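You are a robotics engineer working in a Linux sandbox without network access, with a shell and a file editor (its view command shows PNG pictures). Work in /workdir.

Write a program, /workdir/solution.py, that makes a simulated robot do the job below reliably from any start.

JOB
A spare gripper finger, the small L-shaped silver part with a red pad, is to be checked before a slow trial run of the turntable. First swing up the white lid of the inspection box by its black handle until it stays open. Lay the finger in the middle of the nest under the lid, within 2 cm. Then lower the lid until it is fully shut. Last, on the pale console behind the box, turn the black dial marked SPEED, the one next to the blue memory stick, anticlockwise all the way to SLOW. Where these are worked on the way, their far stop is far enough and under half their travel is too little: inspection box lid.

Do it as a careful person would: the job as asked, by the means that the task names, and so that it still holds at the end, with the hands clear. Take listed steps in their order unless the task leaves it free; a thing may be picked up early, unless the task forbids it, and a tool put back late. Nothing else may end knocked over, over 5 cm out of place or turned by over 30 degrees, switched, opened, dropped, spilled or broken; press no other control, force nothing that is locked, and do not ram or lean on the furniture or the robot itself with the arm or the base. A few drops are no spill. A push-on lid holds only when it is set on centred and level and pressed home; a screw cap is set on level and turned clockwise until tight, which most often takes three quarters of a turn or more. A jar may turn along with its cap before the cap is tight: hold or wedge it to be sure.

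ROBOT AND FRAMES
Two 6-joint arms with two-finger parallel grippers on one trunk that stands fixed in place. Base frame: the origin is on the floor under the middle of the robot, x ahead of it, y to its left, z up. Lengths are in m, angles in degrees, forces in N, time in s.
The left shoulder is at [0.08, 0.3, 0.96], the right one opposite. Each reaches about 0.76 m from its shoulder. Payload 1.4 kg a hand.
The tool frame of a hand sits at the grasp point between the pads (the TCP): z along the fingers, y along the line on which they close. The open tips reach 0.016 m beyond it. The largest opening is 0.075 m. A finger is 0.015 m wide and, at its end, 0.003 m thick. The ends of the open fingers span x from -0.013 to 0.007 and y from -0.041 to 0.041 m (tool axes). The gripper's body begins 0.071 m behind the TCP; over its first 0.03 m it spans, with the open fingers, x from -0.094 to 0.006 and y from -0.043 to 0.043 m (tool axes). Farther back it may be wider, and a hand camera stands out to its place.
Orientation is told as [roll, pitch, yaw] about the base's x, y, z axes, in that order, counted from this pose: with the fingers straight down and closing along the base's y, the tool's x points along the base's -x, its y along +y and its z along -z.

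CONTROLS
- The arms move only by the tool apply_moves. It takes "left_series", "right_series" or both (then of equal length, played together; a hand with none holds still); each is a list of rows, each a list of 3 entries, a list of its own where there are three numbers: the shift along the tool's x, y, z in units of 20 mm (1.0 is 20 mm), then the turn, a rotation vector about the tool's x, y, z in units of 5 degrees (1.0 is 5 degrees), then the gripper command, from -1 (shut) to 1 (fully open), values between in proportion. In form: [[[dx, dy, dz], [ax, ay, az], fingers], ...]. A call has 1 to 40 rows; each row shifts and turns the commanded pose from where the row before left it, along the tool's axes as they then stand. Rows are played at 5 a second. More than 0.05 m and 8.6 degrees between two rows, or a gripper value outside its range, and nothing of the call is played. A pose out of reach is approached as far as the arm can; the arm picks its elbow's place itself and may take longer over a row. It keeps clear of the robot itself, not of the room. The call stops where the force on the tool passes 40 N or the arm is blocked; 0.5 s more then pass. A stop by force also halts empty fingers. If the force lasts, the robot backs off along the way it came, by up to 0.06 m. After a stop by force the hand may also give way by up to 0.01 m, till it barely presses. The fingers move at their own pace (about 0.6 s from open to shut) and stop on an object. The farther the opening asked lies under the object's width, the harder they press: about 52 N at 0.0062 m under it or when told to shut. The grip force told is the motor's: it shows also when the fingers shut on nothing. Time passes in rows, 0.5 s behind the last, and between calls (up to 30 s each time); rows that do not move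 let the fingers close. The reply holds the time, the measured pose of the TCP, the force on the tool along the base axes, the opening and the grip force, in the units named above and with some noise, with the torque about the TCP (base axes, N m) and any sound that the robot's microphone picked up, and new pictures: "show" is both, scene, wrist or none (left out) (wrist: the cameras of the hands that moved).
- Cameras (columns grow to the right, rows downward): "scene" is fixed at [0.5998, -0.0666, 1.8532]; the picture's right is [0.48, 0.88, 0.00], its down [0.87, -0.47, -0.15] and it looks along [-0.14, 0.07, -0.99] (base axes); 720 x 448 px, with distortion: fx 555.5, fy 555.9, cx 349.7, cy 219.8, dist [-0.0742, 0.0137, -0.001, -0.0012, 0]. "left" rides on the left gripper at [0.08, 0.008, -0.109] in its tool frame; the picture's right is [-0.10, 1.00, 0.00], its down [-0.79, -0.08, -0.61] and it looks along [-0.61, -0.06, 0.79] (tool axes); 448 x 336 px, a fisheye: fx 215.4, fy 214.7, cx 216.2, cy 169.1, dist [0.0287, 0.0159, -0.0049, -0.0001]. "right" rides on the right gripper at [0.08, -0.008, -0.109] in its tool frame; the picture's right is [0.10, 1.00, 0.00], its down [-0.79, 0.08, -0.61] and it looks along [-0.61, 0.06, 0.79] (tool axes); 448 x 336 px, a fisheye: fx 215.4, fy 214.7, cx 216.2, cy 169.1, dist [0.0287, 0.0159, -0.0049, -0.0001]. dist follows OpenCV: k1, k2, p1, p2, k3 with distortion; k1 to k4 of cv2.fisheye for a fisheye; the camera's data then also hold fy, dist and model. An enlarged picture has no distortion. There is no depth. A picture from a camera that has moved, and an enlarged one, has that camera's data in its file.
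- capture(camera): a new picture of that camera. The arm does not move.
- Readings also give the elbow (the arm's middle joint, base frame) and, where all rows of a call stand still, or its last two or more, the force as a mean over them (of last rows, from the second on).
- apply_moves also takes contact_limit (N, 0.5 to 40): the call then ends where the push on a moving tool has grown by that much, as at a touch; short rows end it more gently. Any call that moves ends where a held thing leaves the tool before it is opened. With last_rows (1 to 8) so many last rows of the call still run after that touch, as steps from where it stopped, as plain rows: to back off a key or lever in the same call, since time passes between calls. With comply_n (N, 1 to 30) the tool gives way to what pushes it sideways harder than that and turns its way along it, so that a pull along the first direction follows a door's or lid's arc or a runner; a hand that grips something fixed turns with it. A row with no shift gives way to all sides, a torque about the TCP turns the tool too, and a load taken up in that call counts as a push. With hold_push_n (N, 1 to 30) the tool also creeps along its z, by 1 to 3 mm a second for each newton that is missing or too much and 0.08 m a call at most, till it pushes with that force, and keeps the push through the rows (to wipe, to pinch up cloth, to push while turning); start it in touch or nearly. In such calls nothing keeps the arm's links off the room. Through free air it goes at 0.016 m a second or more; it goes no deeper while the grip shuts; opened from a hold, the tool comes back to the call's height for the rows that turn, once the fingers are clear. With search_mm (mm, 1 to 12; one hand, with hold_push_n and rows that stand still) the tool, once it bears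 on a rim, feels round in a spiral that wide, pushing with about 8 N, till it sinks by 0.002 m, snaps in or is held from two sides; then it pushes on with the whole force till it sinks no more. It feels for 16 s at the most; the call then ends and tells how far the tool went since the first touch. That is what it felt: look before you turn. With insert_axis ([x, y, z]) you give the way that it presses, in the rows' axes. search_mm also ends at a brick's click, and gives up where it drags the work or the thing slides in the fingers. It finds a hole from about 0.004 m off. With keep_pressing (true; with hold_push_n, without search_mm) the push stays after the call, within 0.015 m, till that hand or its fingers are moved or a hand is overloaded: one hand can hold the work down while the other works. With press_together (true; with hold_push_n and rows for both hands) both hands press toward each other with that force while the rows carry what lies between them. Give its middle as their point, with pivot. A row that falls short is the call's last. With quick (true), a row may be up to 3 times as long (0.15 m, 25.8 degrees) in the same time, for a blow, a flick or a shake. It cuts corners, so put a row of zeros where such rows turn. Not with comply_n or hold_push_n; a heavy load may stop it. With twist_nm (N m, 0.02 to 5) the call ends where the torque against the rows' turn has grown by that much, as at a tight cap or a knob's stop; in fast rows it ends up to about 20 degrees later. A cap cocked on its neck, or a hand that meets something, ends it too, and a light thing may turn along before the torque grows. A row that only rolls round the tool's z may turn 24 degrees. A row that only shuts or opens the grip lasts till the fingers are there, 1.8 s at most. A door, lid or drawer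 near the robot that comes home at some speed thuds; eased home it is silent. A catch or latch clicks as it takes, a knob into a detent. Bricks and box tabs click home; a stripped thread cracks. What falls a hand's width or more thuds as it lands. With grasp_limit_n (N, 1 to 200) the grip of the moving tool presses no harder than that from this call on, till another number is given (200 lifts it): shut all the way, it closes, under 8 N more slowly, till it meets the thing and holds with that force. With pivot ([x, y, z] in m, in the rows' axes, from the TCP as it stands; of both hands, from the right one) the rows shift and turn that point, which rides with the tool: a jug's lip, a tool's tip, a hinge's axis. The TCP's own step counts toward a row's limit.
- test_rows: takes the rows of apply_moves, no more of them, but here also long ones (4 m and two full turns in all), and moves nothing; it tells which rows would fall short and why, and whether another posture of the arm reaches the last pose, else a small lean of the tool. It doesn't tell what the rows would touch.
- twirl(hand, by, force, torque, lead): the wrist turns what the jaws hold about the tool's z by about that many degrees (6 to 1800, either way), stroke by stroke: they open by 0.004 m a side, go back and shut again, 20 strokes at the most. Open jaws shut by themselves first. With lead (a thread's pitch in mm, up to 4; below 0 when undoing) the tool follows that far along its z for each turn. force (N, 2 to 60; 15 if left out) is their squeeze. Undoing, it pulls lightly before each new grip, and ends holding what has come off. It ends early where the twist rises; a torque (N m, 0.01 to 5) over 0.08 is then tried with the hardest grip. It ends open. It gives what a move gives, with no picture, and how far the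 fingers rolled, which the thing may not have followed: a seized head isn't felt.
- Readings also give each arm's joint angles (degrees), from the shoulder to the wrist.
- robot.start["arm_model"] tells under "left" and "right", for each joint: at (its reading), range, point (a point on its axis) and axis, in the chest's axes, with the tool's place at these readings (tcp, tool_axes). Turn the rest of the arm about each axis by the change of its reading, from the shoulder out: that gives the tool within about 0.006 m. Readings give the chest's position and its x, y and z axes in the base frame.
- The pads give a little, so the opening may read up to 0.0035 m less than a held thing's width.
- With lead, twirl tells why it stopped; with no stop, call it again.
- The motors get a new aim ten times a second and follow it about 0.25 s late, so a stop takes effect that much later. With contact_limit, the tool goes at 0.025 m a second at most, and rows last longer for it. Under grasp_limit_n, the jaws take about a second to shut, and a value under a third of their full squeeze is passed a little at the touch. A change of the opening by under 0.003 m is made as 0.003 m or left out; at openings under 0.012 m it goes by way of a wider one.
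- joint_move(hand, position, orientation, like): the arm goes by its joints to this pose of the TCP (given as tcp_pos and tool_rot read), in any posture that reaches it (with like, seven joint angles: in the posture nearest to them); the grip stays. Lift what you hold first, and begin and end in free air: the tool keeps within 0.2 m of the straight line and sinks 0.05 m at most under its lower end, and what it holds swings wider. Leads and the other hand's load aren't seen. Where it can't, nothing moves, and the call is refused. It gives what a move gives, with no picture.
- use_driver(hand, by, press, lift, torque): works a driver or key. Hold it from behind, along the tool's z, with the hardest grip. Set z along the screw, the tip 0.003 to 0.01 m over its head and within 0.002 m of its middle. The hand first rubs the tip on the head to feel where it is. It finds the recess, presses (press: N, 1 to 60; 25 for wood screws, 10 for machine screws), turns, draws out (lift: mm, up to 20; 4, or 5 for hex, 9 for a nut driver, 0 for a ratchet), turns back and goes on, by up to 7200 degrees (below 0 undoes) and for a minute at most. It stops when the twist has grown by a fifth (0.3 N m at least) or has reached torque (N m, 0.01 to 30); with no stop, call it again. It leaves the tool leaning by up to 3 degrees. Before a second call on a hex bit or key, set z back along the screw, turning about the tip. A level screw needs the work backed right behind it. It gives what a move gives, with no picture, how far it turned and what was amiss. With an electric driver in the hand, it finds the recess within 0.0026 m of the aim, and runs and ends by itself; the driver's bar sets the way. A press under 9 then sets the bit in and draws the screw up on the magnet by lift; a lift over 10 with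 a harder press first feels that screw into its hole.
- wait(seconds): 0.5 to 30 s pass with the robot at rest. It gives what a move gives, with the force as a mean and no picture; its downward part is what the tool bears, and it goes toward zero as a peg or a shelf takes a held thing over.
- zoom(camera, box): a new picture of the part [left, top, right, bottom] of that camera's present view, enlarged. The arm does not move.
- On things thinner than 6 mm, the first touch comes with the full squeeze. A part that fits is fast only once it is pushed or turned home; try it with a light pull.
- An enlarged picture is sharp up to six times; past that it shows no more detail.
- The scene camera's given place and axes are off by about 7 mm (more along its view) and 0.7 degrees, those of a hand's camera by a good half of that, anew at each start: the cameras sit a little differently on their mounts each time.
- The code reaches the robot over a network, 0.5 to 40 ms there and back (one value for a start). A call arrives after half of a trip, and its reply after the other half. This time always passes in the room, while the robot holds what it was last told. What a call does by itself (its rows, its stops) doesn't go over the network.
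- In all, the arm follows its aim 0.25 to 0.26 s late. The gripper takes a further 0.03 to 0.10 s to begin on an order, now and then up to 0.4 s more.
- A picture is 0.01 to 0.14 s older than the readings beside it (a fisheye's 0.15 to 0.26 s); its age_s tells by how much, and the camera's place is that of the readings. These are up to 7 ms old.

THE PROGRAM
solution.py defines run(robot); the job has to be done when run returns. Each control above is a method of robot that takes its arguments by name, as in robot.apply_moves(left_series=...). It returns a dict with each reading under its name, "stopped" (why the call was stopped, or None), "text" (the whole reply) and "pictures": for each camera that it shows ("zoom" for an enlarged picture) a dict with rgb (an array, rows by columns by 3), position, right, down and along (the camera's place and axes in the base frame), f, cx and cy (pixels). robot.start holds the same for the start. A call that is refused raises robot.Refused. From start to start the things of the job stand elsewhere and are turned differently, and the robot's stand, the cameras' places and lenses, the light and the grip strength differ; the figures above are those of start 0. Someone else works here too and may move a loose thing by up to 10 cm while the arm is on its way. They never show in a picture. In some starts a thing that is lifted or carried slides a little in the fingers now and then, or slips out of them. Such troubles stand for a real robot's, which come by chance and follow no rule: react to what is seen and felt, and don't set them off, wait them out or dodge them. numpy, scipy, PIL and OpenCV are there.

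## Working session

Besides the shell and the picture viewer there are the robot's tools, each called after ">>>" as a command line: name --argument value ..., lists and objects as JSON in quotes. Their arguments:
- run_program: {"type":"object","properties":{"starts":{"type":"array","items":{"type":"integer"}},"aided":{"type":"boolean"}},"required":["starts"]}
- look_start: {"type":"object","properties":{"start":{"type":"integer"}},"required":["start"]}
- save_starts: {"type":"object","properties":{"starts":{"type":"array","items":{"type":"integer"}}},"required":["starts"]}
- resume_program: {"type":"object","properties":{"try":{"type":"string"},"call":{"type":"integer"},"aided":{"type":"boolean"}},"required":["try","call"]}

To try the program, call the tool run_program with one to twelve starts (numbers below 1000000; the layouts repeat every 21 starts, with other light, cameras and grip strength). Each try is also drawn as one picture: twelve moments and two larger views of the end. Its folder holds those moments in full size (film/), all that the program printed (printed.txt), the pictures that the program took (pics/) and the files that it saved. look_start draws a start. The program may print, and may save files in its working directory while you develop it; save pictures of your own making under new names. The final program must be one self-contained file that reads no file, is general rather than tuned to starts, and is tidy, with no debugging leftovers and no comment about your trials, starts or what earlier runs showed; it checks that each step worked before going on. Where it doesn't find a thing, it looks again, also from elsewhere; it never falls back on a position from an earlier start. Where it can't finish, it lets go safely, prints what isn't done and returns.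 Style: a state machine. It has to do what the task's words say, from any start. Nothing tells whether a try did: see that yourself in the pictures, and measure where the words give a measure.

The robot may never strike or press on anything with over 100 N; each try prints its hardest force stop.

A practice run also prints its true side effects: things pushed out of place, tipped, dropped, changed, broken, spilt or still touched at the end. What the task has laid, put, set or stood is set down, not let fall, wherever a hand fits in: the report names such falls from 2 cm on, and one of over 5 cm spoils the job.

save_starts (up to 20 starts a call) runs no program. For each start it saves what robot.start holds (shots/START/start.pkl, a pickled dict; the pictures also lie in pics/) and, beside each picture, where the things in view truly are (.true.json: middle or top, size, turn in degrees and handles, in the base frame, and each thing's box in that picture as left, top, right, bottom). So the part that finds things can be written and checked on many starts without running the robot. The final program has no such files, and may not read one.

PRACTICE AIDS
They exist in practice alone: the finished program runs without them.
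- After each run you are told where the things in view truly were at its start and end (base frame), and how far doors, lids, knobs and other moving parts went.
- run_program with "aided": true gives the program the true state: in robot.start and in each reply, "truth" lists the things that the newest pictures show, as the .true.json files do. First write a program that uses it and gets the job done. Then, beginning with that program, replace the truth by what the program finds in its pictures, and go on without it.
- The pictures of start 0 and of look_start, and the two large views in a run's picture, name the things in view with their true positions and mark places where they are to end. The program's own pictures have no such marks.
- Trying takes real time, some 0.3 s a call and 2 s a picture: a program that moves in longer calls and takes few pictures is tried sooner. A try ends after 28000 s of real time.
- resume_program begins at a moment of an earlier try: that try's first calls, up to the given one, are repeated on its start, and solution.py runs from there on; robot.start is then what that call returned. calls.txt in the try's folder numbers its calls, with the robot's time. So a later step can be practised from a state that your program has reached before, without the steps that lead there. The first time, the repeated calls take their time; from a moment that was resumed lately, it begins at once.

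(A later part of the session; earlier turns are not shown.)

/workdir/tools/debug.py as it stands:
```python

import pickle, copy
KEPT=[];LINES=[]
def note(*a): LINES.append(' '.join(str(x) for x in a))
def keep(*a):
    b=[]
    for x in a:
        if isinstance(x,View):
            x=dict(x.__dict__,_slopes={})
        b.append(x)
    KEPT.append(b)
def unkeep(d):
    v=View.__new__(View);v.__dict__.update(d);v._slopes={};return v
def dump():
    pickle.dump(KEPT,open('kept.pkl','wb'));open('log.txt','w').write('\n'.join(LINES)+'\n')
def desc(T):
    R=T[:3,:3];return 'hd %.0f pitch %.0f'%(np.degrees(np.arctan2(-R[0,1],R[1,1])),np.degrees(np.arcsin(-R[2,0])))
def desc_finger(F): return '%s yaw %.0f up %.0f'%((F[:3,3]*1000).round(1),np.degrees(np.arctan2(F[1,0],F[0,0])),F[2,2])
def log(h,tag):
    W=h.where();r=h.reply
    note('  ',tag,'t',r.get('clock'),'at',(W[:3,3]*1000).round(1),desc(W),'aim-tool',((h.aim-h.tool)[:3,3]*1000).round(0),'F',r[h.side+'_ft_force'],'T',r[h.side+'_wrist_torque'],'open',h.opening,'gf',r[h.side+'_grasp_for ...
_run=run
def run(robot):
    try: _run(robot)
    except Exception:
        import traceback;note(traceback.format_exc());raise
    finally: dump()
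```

View /workdir/view/a.png

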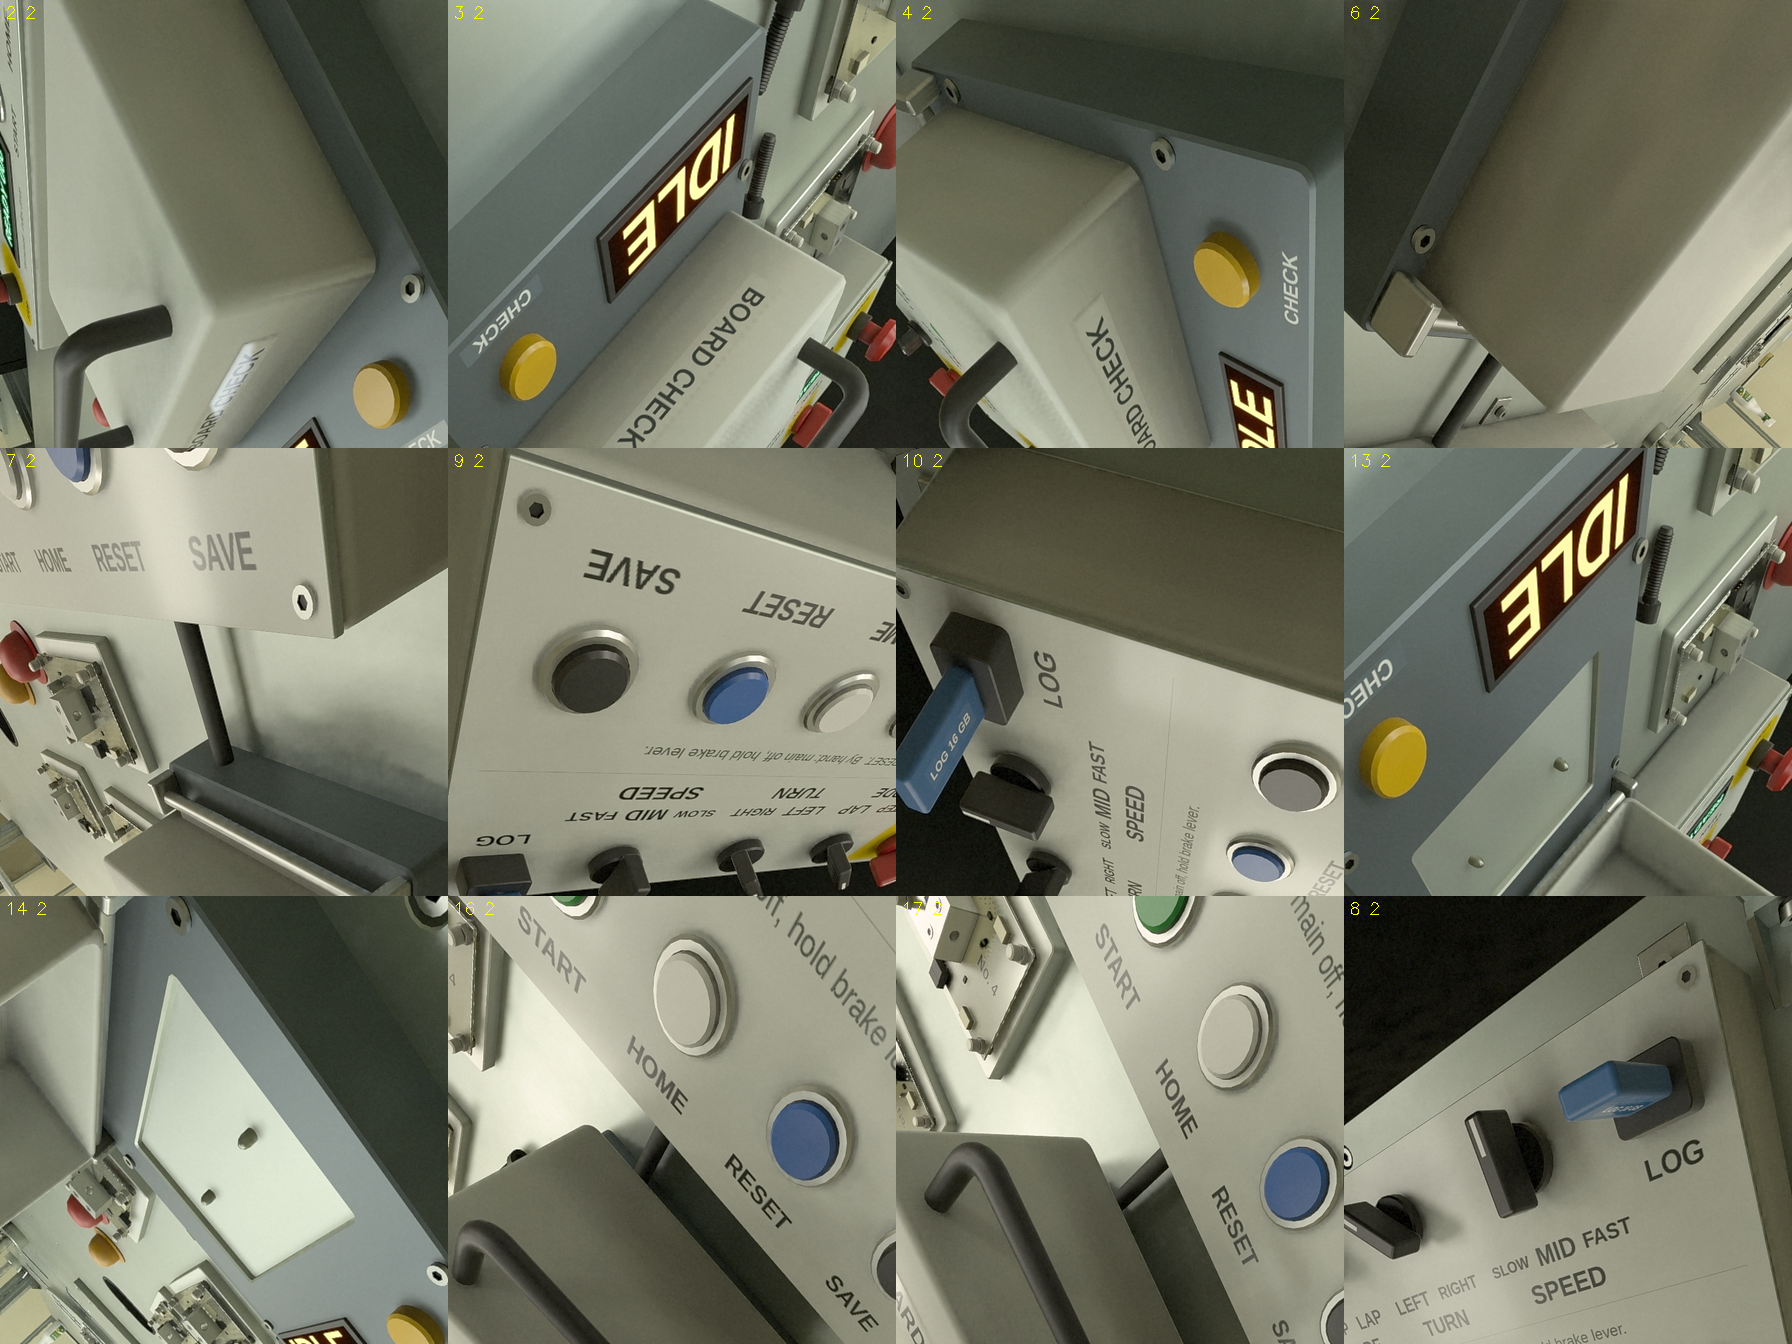

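```bash
cd /workdir && ls && ls src tools runs && wc -l src/*.py && cat tools/build.sh
```

```text
pics
runs
shots
solution.py
src
start0
tools
view
runs:
002_start1
004_start14
004_start4
005_start4
006_start4
007_start14
007_start16
007_start18
008_start4
008_start8
009_start4
009_start8
010_start4
011_start16
011_start4
011_start8
012_start4
013_start105
013_start107
013_start112
013_start115
013_start119
013_start122
014_start4

src:
a_geom.py
b_cell.py
c_arm.py
d_vision.py
e_find.py
f_hand.py
g_plans.py
h_job.py

tools:
build.sh
cams.pkl
core0.py
cur.py
debug.py
dev.py
e1.py
e2.py
e3.py
err.pkl
exp_hand.py
lib.py
main.py
poses.txt
show.py
summ.py
t1.py
t10.py
t11.py
t12.py
t13.py
t14.py
t15.py
t16.py
t17.py
t18.py
t2.py
t3.py
t4.py
t5.py
t6.py
t7.py
t8.py
t9.py
   66 src/a_geom.py
   73 src/b_cell.py
   89 src/c_arm.py
  282 src/d_vision.py
  170 src/e_find.py
  211 src/f_hand.py
  138 src/g_plans.py
  269 src/h_job.py
 1298 total
cd /workdir; cat src/[a-z]_*.py > tools/main.py; cat tools/main.py tools/debug.py > tools/dev.py; cat tools/dev.py tools/exp_hand.py > tools/cur.py
```

```bash
cd /workdir && cat src/a_geom.py src/b_cell.py src/c_arm.py
```

```text
from collections import Counter
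from dataclasses import dataclass
from enum import Enum
from itertools import combinations, product

import cv2
import numpy as np
from scipy.optimize import least_squares
from scipy.spatial.transform import Rotation

# ---------------------------------------------------------------- geometry

DOWN = np.diag([-1.0, 1.0, -1.0])  # tool axes at roll = pitch = yaw = 0


def rot(axes, degrees):
    return Rotation.from_euler(axes, degrees, degrees=True).as_matrix()


def pose(position=(0.0, 0.0, 0.0), axes=np.eye(3)):
    """A 4 x 4 pose; both arguments may be stacks."""
    position, axes = np.asarray(position, float), np.asarray(axes, float)
    out = np.zeros(np.broadcast_shapes(position.shape[:-1], axes.shape[:-2]) + (4, 4))
    out[..., :3, :3], out[..., :3, 3], out[..., 3, 3] = axes, position, 1.0
    return out


def inv(frame):
    return np.linalg.inv(frame)


def carry(frame, points):
    """Points given in a frame (or in each of a stack of frames), told in its parent."""
    points = np.asarray(points, float)
    if points.ndim == 1:
        return frame[..., :3, :3] @ points + frame[..., :3, 3]
    return points @ np.swapaxes(frame[..., :3, :3], -1, -2) + frame[..., None, :3, 3]


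def turned_about(point, axes):
    return pose(point, axes) @ pose(-np.asarray(point, float))


def nudge(step):
    """The pose for a shift (first three) and a rotation vector (last three)."""
    step = np.asarray(step, float)
    return pose(step[..., :3], Rotation.from_rotvec(step[..., 3:]).as_matrix())


def step_of(frame):
    return np.r_[frame[:3, 3], Rotation.from_matrix(frame[:3, :3]).as_rotvec()]


def unit(vectors):
    vectors = np.asarray(vectors, float)
    return vectors / (np.linalg.norm(vectors, axis=-1, keepdims=True) + 1e-12)


def line_between(start, end, shift=0.02, turn=6.0):
    """Poses along the straight way from start (left out) to end."""
    step = step_of(inv(start) @ end)
    count = max(np.linalg.norm(step[:3]) / shift, np.degrees(np.linalg.norm(step[3:])) / turn)
    count = max(1, int(np.ceil(count)))
    return start @ nudge(np.arange(1, count + 1)[:, None] / count * step)


# ---------------------------------------------------------------- the cell
# The inspection box and the console are bolted to one bench. Their drawing is given in the
# cell frame: origin on the floor under the lid's middle, x along the hinge, y from the hinge
# toward the handle. Where that frame lies is found in the pictures.

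BENCH_TOP = 0.800
BASE_TOP = 0.828
CONSOLE_TOP = 0.861
HINGE = np.array([0.0, -0.067, 0.837])
HANDLE = np.array([0.0, 0.039, 0.921])
LID_TRAVEL = 95.0
NEST = np.array([0.0, -0.004, 0.824])
NEST_HALF = np.array([0.060, 0.045])
PINS = np.array([(-0.032, -0.004, 0.828), (0.032, -0.004, 0.828)])
DIAL = np.array([-0.008, -0.322, 0.880])
DIAL_TOP = 0.889
SLOW_HEADING = -40.0  # of the dial's pointer at its anticlockwise stop


def block(x0, x1, y0, y1, z0, z1, frame=np.eye(4)):
    """A solid block, as the inverse of its pose and its half sizes."""
    low, high = np.array([x0, y0, z0]), np.array([x1, y1, z1])
    return inv(frame @ pose((low + high) / 2)), (high - low) / 2


def lid_frame(angle):
    return turned_about(HINGE, rot("x", angle))


def solids(lid_angle):
    lid = lid_frame(lid_angle)
    return {
        "bench": block(-0.130, 1.2, -0.395, 0.383, 0.0, BENCH_TOP),
        "left post": block(-0.135, -0.095, 0.348, 0.388, 0.0, 1.6),
        "right post": block(-0.135, -0.095, -0.400, -0.360, 0.0, 1.6),
        "beam": block(-0.135, -0.095, -0.400, 0.388, 1.50, 1.6),
        "base": block(-0.085, 0.085, -0.080, 0.1155, BENCH_TOP, NEST[2]),
        "front rim": block(-0.085, 0.085, 0.041, 0.1155, BENCH_TOP, BASE_TOP),
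        "near rim": block(-0.085, -0.060, -0.080, 0.041, BENCH_TOP, BASE_TOP),
        "far rim": block(0.060, 0.085, -0.080, 0.041, BENCH_TOP, BASE_TOP),
        "near pin": block(-0.0345, -0.0295, -0.0065, -0.0015, NEST[2], 0.832),
        "far pin": block(0.0295, 0.0345, -0.0065, -0.0015, NEST[2], 0.832),
        "display": block(-0.008, 0.076, 0.075, 0.105, BASE_TOP, 0.832),
        "check button": block(-0.061, -0.039, 0.076, 0.098, BASE_TOP, 0.834),
        "lid": block(-0.0745, 0.0745, -0.061, 0.056, 0.829, 0.885, lid),
        "handle": block(-0.051, 0.051, 0.034, 0.044, 0.885, 0.926, lid),
        "console": block(-0.094, 0.3125, -0.3545, -0.1675, BENCH_TOP, CONSOLE_TOP),
        "buttons": block(-0.076, 0.108, -0.225, -0.197, CONSOLE_TOP, 0.866),
        "stick": block(-0.080, -0.060, -0.327, -0.317, CONSOLE_TOP, 0.918),
        "dial": block(-0.022, 0.006, -0.341, -0.303, CONSOLE_TOP, DIAL_TOP),
        "other dials": block(0.057, 0.255, -0.345, -0.300, CONSOLE_TOP, 0.892),
        "stop button": block(0.250, 0.294, -0.233, -0.189, CONSOLE_TOP, 0.910),
        "screws": block(0.118, 0.150, -0.010, 0.100, BENCH_TOP, 0.813),
        "plates": block(0.165, 0.470, -0.130, 0.102, BENCH_TOP, 0.835),
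    }


def distance_to(solid, points):
    frame, half = solid
    over = np.abs(carry(frame, points)) - half
    return np.linalg.norm(np.maximum(over, 0), axis=-1) + np.minimum(over.max(axis=-1), 0)


def hidden_by(solid, eye, points, shrink=0.002):
    """Which of the points the solid hides from the eye."""
    frame, half = solid
    start = carry(frame, eye)
    way = carry(frame, points) - start + 1e-12
    near, far = (shrink - half - start) / way, (half - shrink - start) / way
    enter, leave = np.minimum(near, far).max(axis=1), np.maximum(near, far).min(axis=1)
    return (enter < leave) & (enter < 1) & (leave > 0)


# ---------------------------------------------------------------- the arms

SIGN = {"left": 1.0, "right": -1.0}
JOINT_LOW = np.array([-148.0, -88.0, 2.0, -88.0, 2.0, -118.0])
JOINT_HIGH = np.array([173.0, 118.0, 175.0, 88.0, 178.0, 118.0])
FRICTION = np.array([0.18, 0.78, 0.30, 0.23, 0.27, 0.25])  # degrees by which the joints trail
PARKED = np.array([0.0, 0.0, 120.0, 60.0, 90.0, 0.0])
UPPER_ARM, FOREARM, FOREARM_OFFSET, WRIST = 0.264, 0.245, 0.060, 0.0738
TCP_FROM_WRIST = np.array([0.044, 0.0, 0.1665])
TIP = 0.016
MAX_OPENING = 0.075


def shoulder(side):
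    return np.array([0.06, 0.3 * SIGN[side], 0.96])


def link_frames(side, joints):
    """Frames of the upper arm, forearm, wrist link and tool for a stack of joint angles."""
    sign, q = SIGN[side], np.atleast_2d(joints).T[:, :, None]
    upper = pose(shoulder(side), rot("z", -sign * q[0])) @ pose([0.02, 0, 0], rot("y", q[1]))
    fore = upper @ pose([0, 0, UPPER_ARM], rot("y", q[2]))
    wrist = fore @ pose([-FOREARM_OFFSET, 0, FOREARM], rot("y", q[3]))
    roll = wrist @ pose([0, 0, WRIST], rot("x", -sign * (q[4] - 90)) @ rot("z", -sign * q[5]))
    return upper, fore, wrist, roll @ pose(TCP_FROM_WRIST)


def solve_joints(side, tools):
    """Joint angles for a stack of tool poses, and how much reach is to spare (m)."""
    sign, tools = SIGN[side], np.reshape(tools, (-1, 4, 4))
    wrist = carry(tools, -TCP_FROM_WRIST) - shoulder(side)
    heading = np.degrees(np.arctan2(wrist[:, 1], wrist[:, 0]))
    local = rot("z", -heading[:, None]) @ tools[:, :3, :3]
    pitch = np.arctan2(local[:, 0, 2], local[:, 2, 2]) % (2 * np.pi)
    swing = -np.arcsin(np.clip(local[:, 1, 2], -1, 1))
    rest = Rotation.from_euler("YX", np.c_[pitch, swing]).inv().as_matrix() @ local
    roll = np.arctan2(rest[:, 1, 0], rest[:, 0, 0])
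    out = np.hypot(wrist[:, 0], wrist[:, 1]) - 0.02 - WRIST * np.sin(pitch)
    up = wrist[:, 2] - WRIST * np.cos(pitch)
    fore, span = np.hypot(FOREARM, FOREARM_OFFSET), np.hypot(out, up)
    bend = np.arccos(np.clip((span**2 - UPPER_ARM**2 - fore**2) / (2 * UPPER_ARM * fore), -1, 1))
    lift = np.arctan2(out, up) - np.arctan2(fore * np.sin(bend), UPPER_ARM + fore * np.cos(bend))
    elbow = bend + np.arctan2(FOREARM_OFFSET, FOREARM)
    joints = np.degrees(np.c_[-sign * np.radians(heading), lift, elbow, pitch - lift - elbow,
                              np.pi / 2 - sign * swing, -sign * roll])
    to_limit = np.minimum(joints - JOINT_LOW, JOINT_HIGH - joints).min(axis=1)
    return joints, np.minimum(UPPER_ARM + fore - span, 0.003 * to_limit)


# A jaw's sections, from the tip back: z, least x and thickness, in the tool frame.
JAW = [(TIP, -0.006, 0.004), (0.0, -0.018, 0.008), (-0.015, -0.032, 0.013),
       (-0.030, -0.057, 0.019), (-0.047, -0.096, 0.027), (-0.060, -0.096, 0.027)]


def jaw_points(way, opening):
    return np.array([(x, way * (opening / 2 + out), z) for z, back, thick in JAW
                     for x in np.linspace(0.007, back, 2 + int(-back / 0.025)) for out in (0, thick)])


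def hand_balls(side, opening):
    """Balls (x, y, z, radius) in the tool frame that stand for the hand behind its jaws."""
    body = [(x, y, -0.075, 0.018) for x in (-0.008, -0.045, -0.085) for y in (-0.03, 0.0, 0.03)]
    motors = [(-0.044, 0.0, z, 0.033) for z in (-0.11, -0.14, -0.17)] + [(-0.095, 0.0, -0.10, 0.02)]
    camera = [(x, 0.004 * SIGN[side], -0.122, 0.009) for x in (0.005, 0.025, 0.045, 0.065)]
    return np.array(body + motors + camera + [(0.088, 0.008 * SIGN[side], -0.119, 0.021)])


UPPER_BALLS = np.array([(0, 0, z, 0.045) for z in (0.13, 0.20, 0.264)])
FORE_BALLS = np.array([(-FOREARM_OFFSET, 0, z, 0.042) for z in np.linspace(0.03, FOREARM, 7)])
WRIST_BALLS = np.array([(0, 0, 0.035, 0.04), (-0.055, 0, WRIST, 0.038), (-0.05, 0, 0.035, 0.03)])


def clearance(side, joints, opening, cell, things, spare_jaws=()):
    """Least gap between the arm and the solids, for each of a stack of joint angles.

    The jaws may touch the solids named in spare_jaws."""
    jaws = np.vstack([jaw_points(way, opening) for way in (-1, 1)])
    parts = (UPPER_BALLS, FORE_BALLS, WRIST_BALLS,
             np.vstack([hand_balls(side, opening), np.c_[jaws, np.zeros(len(jaws))]]))
    points = np.concatenate([carry(inv(cell) @ frame, balls[:, :3])
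                             for frame, balls in zip(link_frames(side, joints), parts)], axis=1)
    radii = np.vstack(parts)[:, 3]
    gap = np.full(len(points), np.inf)
    for name, solid in things.items():
        count = len(radii) - len(jaws) * (name in spare_jaws)
        gap = np.minimum(gap, (distance_to(solid, points[:, :count]) - radii[:count]).min(axis=1))
    return gap
```

```bash
cd /workdir && cat src/d_vision.py src/e_find.py
```

```text
# ---------------------------------------------------------------- cameras and outlines


class View:
    """A picture with its camera. The pose is the camera's, as the robot tells it."""

    def __init__(self, picture):
        self.rgb = picture["rgb"]
        left, _, right = np.linalg.svd(np.column_stack([picture[k] for k in ("right", "down", "along")]))
        self.pose = pose(picture["position"], left @ right)
        self.focal = np.array([picture["f"], picture.get("fy", picture["f"])])
        self.centre = np.array([picture["cx"], picture["cy"]])
        self.model, self.dist = picture.get("model"), picture.get("dist")
        self.blind = np.zeros(self.rgb.shape[:2], np.uint8)
        self._slopes = {}

    def pixels(self, points):
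        """Where points in the camera's frame appear; far outside if they can't be seen."""
        depth = np.maximum(points[..., 2:], 1e-3)
        flat, k = points[..., :2] / depth, self.dist
        square = (flat**2).sum(axis=-1, keepdims=True)
        if self.model == "fisheye":
            angle = np.arctan(np.sqrt(square) + 1e-9)
            bent = np.polyval([k[3], k[2], k[1], k[0], 1], angle**2)
            flat = np.where(angle > 1.12, 9.0, flat * angle * bent / np.sqrt(square + 1e-18))
        elif self.model == "radial":
            skew = 2 * flat * (flat @ [k[3], k[2]])[..., None] + square * np.array([k[3], k[2]])
            flat = np.where(square > 2, 9.0, flat * np.polyval([k[4], k[1], k[0], 1], square) + skew)
        return np.clip(flat * self.focal + self.centre, -9999, 9999)

    def rays(self, pixels):
        """Directions in the camera's frame that lead to these pixels."""
        pixels = np.reshape(pixels, (-1, 2))
        flat = np.clip((pixels - self.centre) / self.focal, -1.1, 1.1)
        for _ in range(30):
            flat = flat + (pixels - self.pixels(np.c_[flat, np.ones(len(flat))])).clip(-20, 20) / self.focal
        return np.c_[flat, np.ones(len(flat))]

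    def on_level(self, pixels, camera, height):
        """Where the rays through these pixels meet a level plane; nan if they don't."""
        rays = self.rays(pixels) @ camera[:3, :3].T
        length = (height - camera[2, 3]) / np.where(rays[:, 2:] < -0.05, rays[:, 2:], np.nan)
        return camera[:3, 3] + length * rays

    def spots(self, colour):
        """Middles and areas of the patches of a colour, judged against the picture's own cast."""
        smooth = cv2.GaussianBlur(self.rgb, (0, 0), 0.7) + 10.0
        tone = np.log(smooth / np.median(smooth[smooth.sum(axis=2) >= np.median(smooth.sum(axis=2))], axis=0))
        red, green, blue = cv2.split(tone)
        mask = {"red": (red - green > 0.30) & (green - blue < 0.5 * (red - green)),
                "orange": (red - green > 0.12) & (green - blue > 0.5),
                "green": (green - red > 0.35) & (green - blue > 0.2),
                "blue": (blue - red > 0.55) & (blue - green > 0.3)}[colour]
        _, _, stats, middles = cv2.connectedComponentsWithStats((mask & (self.blind == 0)).astype(np.uint8))
        return middles[1:], stats[1:, cv2.CC_STAT_AREA]

    def sees(self, pixels, margin=3):
        height, width = self.blind.shape
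        inside = ((pixels >= margin) & (pixels < [width - 1 - margin, height - 1 - margin])).all(axis=-1)
        return inside & (sample(self.blind, pixels) == 0)

    def slopes(self, blur):
        """Gradients of brightness and of two colour contrasts, as (rows, columns, 3, 2)."""
        if blur not in self._slopes:
            tone = np.log(self.rgb + 0.25 * np.median(self.rgb) + 8).astype(np.float32)
            red, green, blue = cv2.split(cv2.GaussianBlur(tone, (0, 0), blur))
            planes = cv2.merge([(red + green + blue) / 3, (red - green) / 2, (red + green) / 4 - blue / 2])
            self._slopes[blur] = np.stack([cv2.Sobel(planes, cv2.CV_32F, 1, 0), cv2.Sobel(planes, cv2.CV_32F, 0, 1)],
                                          axis=-1) * (blur + 0.7) / 8
        return self._slopes[blur]


def sample(image, pixels):
    index = np.rint(pixels).astype(int)
    return image[np.clip(index[..., 1], 0, image.shape[0] - 1), np.clip(index[..., 0], 0, image.shape[1] - 1)]


def sample_smoothly(image, pixels):
    """The image's values between its pixels, for a table of places."""
    planes = image.reshape(*image.shape[:2], -1)
    where = pixels.astype(np.float32)
    values = [cv2.remap(np.ascontiguousarray(planes[..., k]), where, None, cv2.INTER_LINEAR,
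                        borderMode=cv2.BORDER_REPLICATE) for k in range(planes.shape[2])]
    return np.stack(values, axis=-1).reshape(pixels.shape[:-1] + image.shape[2:])


# An outline is an array with a row for each point on an edge: its place, the edge's direction,
# a direction across the edge toward its darker side (zero if not known), and a weight.

def edge(start, end, darker=(0, 0, 0), weight=1.0, spacing=0.005):
    start, end = np.array(start, float), np.array(end, float)
    count = max(2, round(np.linalg.norm(end - start) / spacing))
    places = start + (np.arange(count)[:, None] + 0.5) / count * (end - start)
    return np.hstack([places, np.tile(np.r_[unit(end - start), darker, weight], (count, 1))])


def circle(x, y, z, radius, dark=0, weight=1.0, count=14):
    """A level circle; dark is 1 if it is darker inside, -1 if outside."""
    angles = np.arange(count) * 2 * np.pi / count
    out = np.c_[np.cos(angles), np.sin(angles), np.zeros(count)]
    return np.c_[[x, y, z] + radius * out, np.cross([0, 0, 1], out), -dark * out, np.full(count, weight)]


def polygon(corners, z, dark=0, weight=1.0, spacing=0.005):
    """A level polygon with its corners anticlockwise."""
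    corners = np.c_[corners, np.full(len(corners), z)]
    return np.vstack([edge(a, b, dark * np.cross([0, 0, 1], unit(b - a)), weight, spacing)
                      for a, b in zip(corners, np.roll(corners, -1, axis=0))])


def rectangle(x0, x1, y0, y1, z, dark=0, weight=1.0, spacing=0.005):
    return polygon([(x0, y0), (x1, y0), (x1, y1), (x0, y1)], z, dark, weight, spacing)


def rod(start, end, radius, eye, weight=1.0, spacing=0.004):
    """The two sides of a dark round rod, as seen from the eye."""
    start, end = np.array(start, float), np.array(end, float)
    across = unit(np.cross(end - start, start - eye))
    return np.vstack([edge(start + way * radius * across, end + way * radius * across, -way * across, weight, spacing)
                      for way in (-1, 1)])


def block_edges(x0, x1, y0, y1, z0, z1, eye, rounding=0.0, dark=0, weight=1.0, spacing=0.008):
    """The edges of a block that show from the eye; dark tells of its rim against what lies behind."""
    ends, found = np.array([[x0, x1], [y0, y1], [z0, z1]]), []
    for along, (high_a, high_b) in product(range(3), product((0, 1), repeat=2)):
        a, b = (along + 1) % 3, (along + 2) % 3
        out_a, out_b = np.eye(3)[a] * (2 * high_a - 1), np.eye(3)[b] * (2 * high_b - 1)
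        axis = np.eye(3)[a] * ends[a, high_a] + np.eye(3)[b] * ends[b, high_b]
        facing = [(eye - axis) @ out > 0 for out in (out_a, out_b)]
        if not any(facing):
            continue
        axis -= rounding * (out_a + out_b)
        out = unit(out_a + out_b)
        if not all(facing):
            across = unit(np.cross(np.eye(3)[along], axis - eye))
            out = across * np.sign(across @ out)
        start, end = (axis + rounding * out + np.eye(3)[along] * (ends[along, k] + (1 - 2 * k) * rounding)
                      for k in (0, 1))
        found.append(edge(start, end, -dark * out * (not all(facing)), weight, spacing))
    return np.vstack(found)


def moved(frame, outline):
    axes = frame[:3, :3].T
    return np.c_[carry(frame, outline[:, :3]), outline[:, 3:6] @ axes, outline[:, 6:9] @ axes, outline[:, 9]]


def unhidden(outline, eye, things):
    hidden = np.any([hidden_by(solid, eye, outline[:, :3]) for solid in things], axis=0)
    return outline[~hidden]


def lid_outline(eye, angle):
    frame = lid_frame(angle)
    eye = carry(inv(frame), eye)
    y, z = HANDLE[1:]
    return moved(frame, np.vstack(
        [block_edges(-0.0745, 0.0745, -0.061, 0.056, 0.829, 0.885, eye, 0.004, weight=0.6),
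         rod((-0.038, y, z), (0.038, y, z), 0.005, eye, 1.5)]
        + [rod((x, y, 0.887), (x, y, z - 0.008), 0.005, eye, 1.5) for x in (-0.046, 0.046)]))


def cell_outline(eye, lid_angle):
    """The edges of the box, the console and the bench that show from the eye."""
    parts = [
        block_edges(-0.085, 0.085, -0.080, 0.1155, BENCH_TOP - 0.002, BASE_TOP, eye, 0.002, dark=1),
        rectangle(-0.005, 0.0725, 0.078, 0.1015, 0.832, dark=1, weight=0.6),
        circle(-0.050, 0.087, 0.8335, 0.0105, dark=-1, weight=1.5),
        block_edges(-0.094, 0.3125, -0.3545, -0.1675, BENCH_TOP, CONSOLE_TOP, eye, weight=0.6, spacing=0.012),
        rectangle(0.120, 0.2295, -0.229, -0.1955, 0.863, dark=1, spacing=0.008),
        circle(0.272, -0.211, CONSOLE_TOP, 0.0355, dark=1, weight=0.6),
        block_edges(-0.085, -0.057, -0.3335, -0.3115, CONSOLE_TOP, 0.869, eye, dark=1, spacing=0.005),
        block_edges(-0.0795, -0.0605, -0.3265, -0.3175, 0.869, 0.918, eye, 0.001, weight=0.6, spacing=0.006),
        rod((0.046, -0.084, 0.805), (0.046, -0.165, 0.805), 0.0045, eye, 0.6, 0.008),
        edge((-0.130, -0.33, BENCH_TOP), (-0.130, 0.32, BENCH_TOP), (-1, 0, 0), 0.6, 0.016),
    ]
    parts += [circle(x, -0.211, 0.865, 0.011, dark=1, weight=1.5) for x in (-0.062, -0.010, 0.094)]
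    parts += [circle(0.042, -0.211, 0.863, 0.014, weight=0.6)]
    parts += [circle(x, DIAL[1], 0.865, 0.0135, dark=1) for x in (DIAL[0], 0.074, 0.151)]
    parts.append(lid_outline(eye, lid_angle))
    if lid_angle > 45:
        parts.append(rectangle(-0.060, 0.060, -0.049, 0.041, BASE_TOP, dark=-1))
    things = solids(lid_angle)
    return unhidden(np.vstack(parts), eye, [things[name] for name in ("base", "console", "stick", "lid")])


class Match:
    """An outline laid over a view. Poses are those of the outline's frame in the camera's."""

    def __init__(self, view, outline, frame, margin=3):
        self.view = view
        self.outline = outline[view.sees(view.pixels(carry(frame, outline[:, :3])), margin)]
        self.places, self.weights = self.outline[:, :3], self.outline[:, 9]
        self.signed = np.any(self.outline[:, 6:9] != 0, axis=1)

    def lay(self, frames):
        """Pixels of the points, and the edges' normals there, pointing to the brighter side."""
        here, ahead, dark = (self.view.pixels(carry(frames, self.places + 0.001 * way))
                             for way in (0, self.outline[:, 3:6], self.outline[:, 6:9]))
        normals = unit((ahead - here)[..., ::-1] * [1, -1])
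        return here, np.where((normals * (dark - here)).sum(axis=-1, keepdims=True) > 0, -normals, normals)

    def response(self, slopes, normals, signed):
        """How much like the edge that is sought the gradients are, from 0 to 1."""
        across = (slopes * normals[..., None, :]).sum(axis=-1)
        across[..., 0] = np.where(signed, np.maximum(across[..., 0], 0), across[..., 0])
        power = (across**2).sum(axis=-1)
        return power / ((slopes**2).sum(axis=(-1, -2)) + 0.015**2), power

    def scores(self, frames, blur):
        out = []
        for some in np.array_split(frames, 1 + len(frames) * len(self.places) // 150000):
            pixels, normals = self.lay(some)
            fit, _ = self.response(sample(self.view.slopes(blur), pixels), normals, self.signed)
            out.append((fit**2 * self.view.sees(pixels, 0)) @ self.weights / (self.weights.sum() + 1e-9))
        return np.concatenate(out)

    def edges_near(self, frame, reach, blur):
        """For each point the best edge within reach along its normal: pixel, normal, trust."""
        pixels, normals = self.lay(frame)
        offsets = np.arange(-reach, reach + 0.01, 0.25)
        probes = pixels[:, None] + offsets[:, None] * normals[:, None]
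        fit, power = self.response(sample_smoothly(self.view.slopes(blur), probes), normals[:, None], self.signed[:, None])
        peak = np.zeros(fit.shape, bool)
        peak[:, 1:-1] = (power[:, 1:-1] >= power[:, :-2]) & (power[:, 1:-1] > power[:, 2:])
        worth = peak * fit**2 * self.view.sees(probes, 1)
        best = (worth * np.exp(-0.5 * (offsets / reach) ** 2) * power**0.15).argmax(axis=1)
        rows = np.arange(len(best))
        return probes[rows, best], normals, worth[rows, best]


def fit_outline(view, outline_at, frames_of, spread, blurs=(4.0, 2.5, 1.5), tries=1500):
    """Lay an outline on a view: a search from coarse to fine, then least squares on its edges.

    frames_of turns a stack of unknowns into poses of the outline in the camera's frame; spread
    tells how far from zero each unknown is to be expected; outline_at gives the outline for an
    eye. Returns the unknowns, the share of the outline found, and the unknowns' covariance."""
    spread, random = np.asarray(spread, float), np.random.default_rng(0)

    def match_at(unknowns):
        frame = frames_of(unknowns[None])[0]
        return Match(view, outline_at(inv(frame)[:3, 3]), frame)

    def refine(unknowns):
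        for reach, blur in ((5.0, 1.2), (3.0, 0.8), (2.0, 0.8)):
            match = match_at(unknowns)
            if len(match.places) < 12:
                return unknowns, 0.0, np.diag(spread**2)
            targets, normals, trust = match.edges_near(frames_of(unknowns[None])[0], reach, blur)
            for _ in range(5):
                stack = unknowns + np.vstack([np.zeros_like(spread), np.diag(spread) * 1e-3])
                misses = ((view.pixels(carry(frames_of(stack), match.places)) - targets) * normals).sum(axis=-1)
                miss, slope = misses[0], (misses[1:] - misses[0]).T * 1e3
                hold = trust / (1 + (miss / (0.35 * reach)) ** 2) ** 2
                weights = hold * match.weights / 1.5**2
                normal = slope.T @ (weights[:, None] * slope) + np.eye(len(spread))
                unknowns = unknowns - spread * np.linalg.solve(normal, slope.T @ (weights * miss) + unknowns / spread)
        return unknowns, hold @ match.weights / match.weights.sum(), np.linalg.inv(normal) * np.outer(spread, spread)

    match, pool, width = match_at(0 * spread), np.zeros((1, len(spread))), 1.2
    for blur in blurs:
        for _ in range(2):
            pool = np.vstack([pool, pool[random.integers(len(pool), size=tries)]
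                              + width * spread * random.standard_normal((tries, len(spread)))])
            worth = match.scores(frames_of(pool), blur) - 0.003 * ((pool / spread) ** 2).sum(axis=1)
            pool, width = pool[np.argsort(-worth)[:24]], width * 0.55
        match = match_at(pool[0])
    return max((refine(start) for start in (pool[0], pool[6], pool[20], 0 * spread)), key=lambda found: found[1])


def mask_own_hand(view, tool, opening):
    """Mark what the jaws and the hand's body cover in a hand camera's view."""
    to_camera = inv(view.pose) @ tool
    body = np.array(list(product((0.008, -0.1), (-0.05, 0.0, 0.05), (-0.055, -0.085))))
    for points in (jaw_points(-1, opening), jaw_points(1, opening), body):
        seen = carry(to_camera, points)
        seen[:, 2] = np.maximum(seen[:, 2], 0.5 * np.linalg.norm(seen[:, :2], axis=1))
        cv2.fillConvexPoly(view.blind, cv2.convexHull(np.rint(view.pixels(seen)).astype(np.int32)), 1)
    view.blind = cv2.dilate(view.blind, np.ones((13, 13), np.uint8))


# ---------------------------------------------------------------- finding things

COLOUR_MARKS = [("orange", (-0.050, 0.087, 0.834)), ("blue", (-0.010, -0.211, 0.866)),
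                ("blue", (-0.070, -0.322, 0.900)), ("green", (0.094, -0.211, 0.866)),
                ("red", (0.272, -0.211, 0.900)), ("red", (0.223, -0.322, 0.880))]


def flat_nudge(steps):
    """Poses for a stack of shifts along x and y and turns about z."""
    return nudge(np.c_[steps[:, :2], np.zeros((len(steps), 3)), steps[:, 2]])


def guess_cell(view):
    """The cell's pose from pairs of coloured controls, or None."""
    found = []
    for colour, mark in COLOUR_MARKS:
        middles, areas = view.spots(colour)
        largest = [k for k in np.argsort(-areas)[:8] if areas[k] >= 8]
        places = view.on_level(middles[largest], view.pose, mark[2])
        found += [(np.array(mark), place) for place in places if np.isfinite(place).all()]
    guesses = []
    for (mark_a, place_a), (mark_b, place_b) in combinations(found, 2):
        drawn, seen = (mark_b - mark_a)[:2], (place_b - place_a)[:2]
        if np.linalg.norm(drawn) > 0.09 and abs(np.linalg.norm(seen) / np.linalg.norm(drawn) - 1) < 0.12:
            axes = rot("z", np.degrees(np.arctan2(seen[1], seen[0]) - np.arctan2(drawn[1], drawn[0])))
            cell = pose((place_a + place_b - axes @ (mark_a + mark_b)) / 2, axes)
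            agreeing = {tuple(mark) for mark, place in found if np.linalg.norm(carry(cell, mark) - place) < 0.025}
            frame = inv(view.pose) @ cell
            match = Match(view, cell_outline(inv(frame)[:3, 3], 0.0), frame)
            guesses.append((len(agreeing) + 5 * match.scores(frame[None], 2.5)[0], cell))
    return max(guesses, key=lambda guess: guess[0])[1] if guesses else None


def fit_scene(view, cell, lid_angle):
    """Fit the cell to a view of the fixed camera. Returns the cell's pose, the camera's pose in
    the cell, and the share of the outline that was found."""
    def frames_of(steps):
        return nudge(steps[:, 3:]) @ inv(view.pose) @ cell @ flat_nudge(steps[:, :3])

    spread = [0.012, 0.012, 0.02, 0.004, 0.004, 0.010, 0.008, 0.008, 0.008]
    steps, share, _ = fit_outline(view, lambda eye: cell_outline(eye, lid_angle), frames_of, spread, (2.5, 1.5), 700)
    return cell @ flat_nudge(steps[None, :3])[0], inv(frames_of(steps[None])[0]), share


# The spare finger in its own frame: origin in its middle, x along its long leg toward the
# padded end, the foot toward -y.
FINGER_CORNERS = np.array([(-0.0275, -0.0148), (-0.0183, -0.0148), (-0.014, 0.0033), (0.0275, 0.0033),
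                           (0.0275, 0.011), (0.0125, 0.015), (-0.0275, 0.015)])
FINGER_HOLES = [(-0.022, 0.0072), (-0.0228, -0.007)]
FINGER_HALF = 0.008
FINGER_PAD = np.array([0.017, 0.0018, 0.0])
FINGER_BLOCKS = [block(-0.0275, 0.0275, 0.0033, 0.011, -FINGER_HALF, FINGER_HALF),
                 block(-0.0275, 0.0125, 0.0033, 0.015, -FINGER_HALF, FINGER_HALF),
                 block(-0.0275, -0.0183, -0.0148, 0.015, -FINGER_HALF, FINGER_HALF)]
# The ways it can rest: on either flat side, or on the back of its long leg.
FINGER_RESTS = [pose((0, 0, FINGER_HALF)), pose((0, 0, FINGER_HALF), rot("x", 180)),
                pose((0, 0, 0.015), rot("x", -90))]


def finger_outline(eye):
    near = FINGER_HALF * np.sign(eye[2])
    parts = [polygon(FINGER_CORNERS, near, spacing=0.003), polygon(FINGER_CORNERS, -near, weight=0.5, spacing=0.003),
             block_edges(0.008, 0.026, 0.0005, 0.0034, -0.006, 0.006, eye, dark=1, spacing=0.003)]
    parts += [edge((x, y, -FINGER_HALF), (x, y, FINGER_HALF), spacing=0.003) for x, y in FINGER_CORNERS[[0, 1, 3, 4, 6]]]
    parts += [circle(x, y, near, 0.002, dark=1, weight=1.5, count=8) for x, y in FINGER_HOLES]
    outline = np.vstack(parts)
    hidden = np.any([hidden_by(solid, eye, outline[:, :3], 0.0004) for solid in FINGER_BLOCKS], axis=0)
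    return outline[~hidden]


def jaw_outline():
    """The rims of the fully open jaws as their own hand's camera sees them, in the tool frame."""
    rim = [(0.0413, 0.016), (0.0435, 0.005), (0.0465, -0.010), (0.051, -0.020), (0.055, -0.030),
           (0.059, -0.040), (0.062, -0.048)]
    parts = []
    for way in (-1, 1):
        corners = [(0.005, way * y, z) for y, z in rim]
        parts += [edge(a, b, (0, -way, 0)) for a, b in zip(corners, corners[1:])]
        parts += [edge((0.002, way * 0.037, 0.012), (-0.034, way * 0.037, -0.040), (1, 0, 0)),
                  edge((0.005, way * 0.039, 0.0188), (0.005, way * 0.041, 0.0188), (0, 0, -1))]
    return np.vstack(parts)


def fit_lid(view, camera, expected):
    """The lid's angle in a view, or None. Other angles are tried if it isn't as expected."""
    def fit_near(angle):
        steps, share, _ = fit_outline(view, lambda eye: lid_outline(eye, 0.0),
                                      lambda steps: inv(camera) @ lid_frame(angle + steps), [5.0], tries=60)
        return share, float(np.clip(angle + steps[0], 0, LID_TRAVEL))

    share, angle = fit_near(expected)
    if share < 0.3:
        share, angle = max([(share, angle)] + [fit_near(other) for other in np.linspace(0, LID_TRAVEL, 8)])
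    note('   lid %.1f share %.2f' % (angle, share))  # DEBUG
    return angle if share > 0.2 else None


def dial_frame(setting):
    """The dial's pose at a setting in degrees clockwise from SLOW; x is along its pointer."""
    return pose(DIAL, rot("z", SLOW_HEADING - setting))


def dial_outline(eye):
    top = DIAL_TOP - DIAL[2]
    return np.vstack([block_edges(-0.01875, 0.01875, -0.00425, 0.00425, -0.011, top, eye, 0.001, dark=1, spacing=0.002),
                      rectangle(0.004, 0.0175, -0.00115, 0.00115, top, dark=-1, weight=2.0, spacing=0.002)])


def fit_dial(view, camera):
    """The dial's setting in a view, or None."""
    def fit_near(setting):
        frame = inv(camera) @ dial_frame(setting)
        steps, share, _ = fit_outline(view, dial_outline, lambda steps: frame @ flat_nudge(steps),
                                      [0.002, 0.002, 0.15], (3.0, 1.5), 200)
        return share, setting - np.degrees(steps[2])

    share, setting = max(fit_near(setting) for setting in (0, 25, 50, 75, 100))
    note('   dial %.1f share %.2f' % (setting, share))  # DEBUG
    return setting if share > 0.2 else None


def support_height(place):
    """Height of what a thing at this place in the cell rests on."""
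    if (np.abs(place[:2] - NEST[:2]) < NEST_HALF).all():
        return NEST[2]
    return BASE_TOP if distance_to(solids(0.0)["base"], np.r_[place[:2], BENCH_TOP + 0.01]) < 0 else BENCH_TOP


def fit_finger(view, camera, guess, spread=(0.003, 0.003, 0.08)):
    """Fit the finger's place and heading to a view, from a guess of its pose in the cell."""
    middle, axes = pose(guess[:3, 3]), pose(axes=guess[:3, :3])
    steps, share, _ = fit_outline(view, finger_outline, lambda steps: inv(camera) @ middle @ flat_nudge(steps) @ axes,
                                  spread, (2.0, 1.2), 250)
    return middle @ flat_nudge(steps[None])[0] @ axes, share


def red_places(view, camera):
    """Places on the bench or the box where a small red patch shows, the largest first."""
    middles, areas = view.spots("red")
    places = []
    for middle, area in sorted(zip(middles, areas), key=lambda spot: -spot[1]):
        for height in (BENCH_TOP, NEST[2], BASE_TOP):
            place = view.on_level(middle, camera, height + FINGER_HALF)[0]
            if not np.isfinite(place).all() or support_height(place) != height:
                continue
            size = area * (np.linalg.norm(place - camera[:3, 3]) / view.focal[0]) ** 2
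            if size < 4e-4 and -0.14 < place[0] < 0.45 and -0.17 < place[1] < 0.40:
                places.append(place)
    return places


def search_finger(view, camera, places):
    """The finger's pose with its pad at one of these places, and the share of its outline found."""
    guesses = []
    for place, rest in product(places, FINGER_RESTS):
        for sector in range(0, 360, 30):
            axes = rot("z", sector + np.arange(-12, 13, 6.0)[:, None]) @ rest[:3, :3]
            middles = place - axes @ FINGER_PAD
            middles[:, 2] = support_height(place) + rest[2, 3]
            shifts = pose([(x, y, 0) for x, y in product((-0.002, 0, 0.002), repeat=2)])
            poses = (shifts[:, None] @ pose(middles, axes)).reshape(-1, 4, 4)
            frames = inv(camera) @ poses
            match = Match(view, finger_outline(inv(frames[22])[:3, 3]), frames[22])
            if len(match.places) > 40:
                scores = match.scores(frames, 2.0)
                guesses.append((scores.max(), poses[scores.argmax()]))
    best = sorted(guesses, key=lambda guess: -guess[0])[:5]
    return max((fit_finger(view, camera, guess) for _, guess in best), key=lambda fit: fit[1], default=(None, 0.0))
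```

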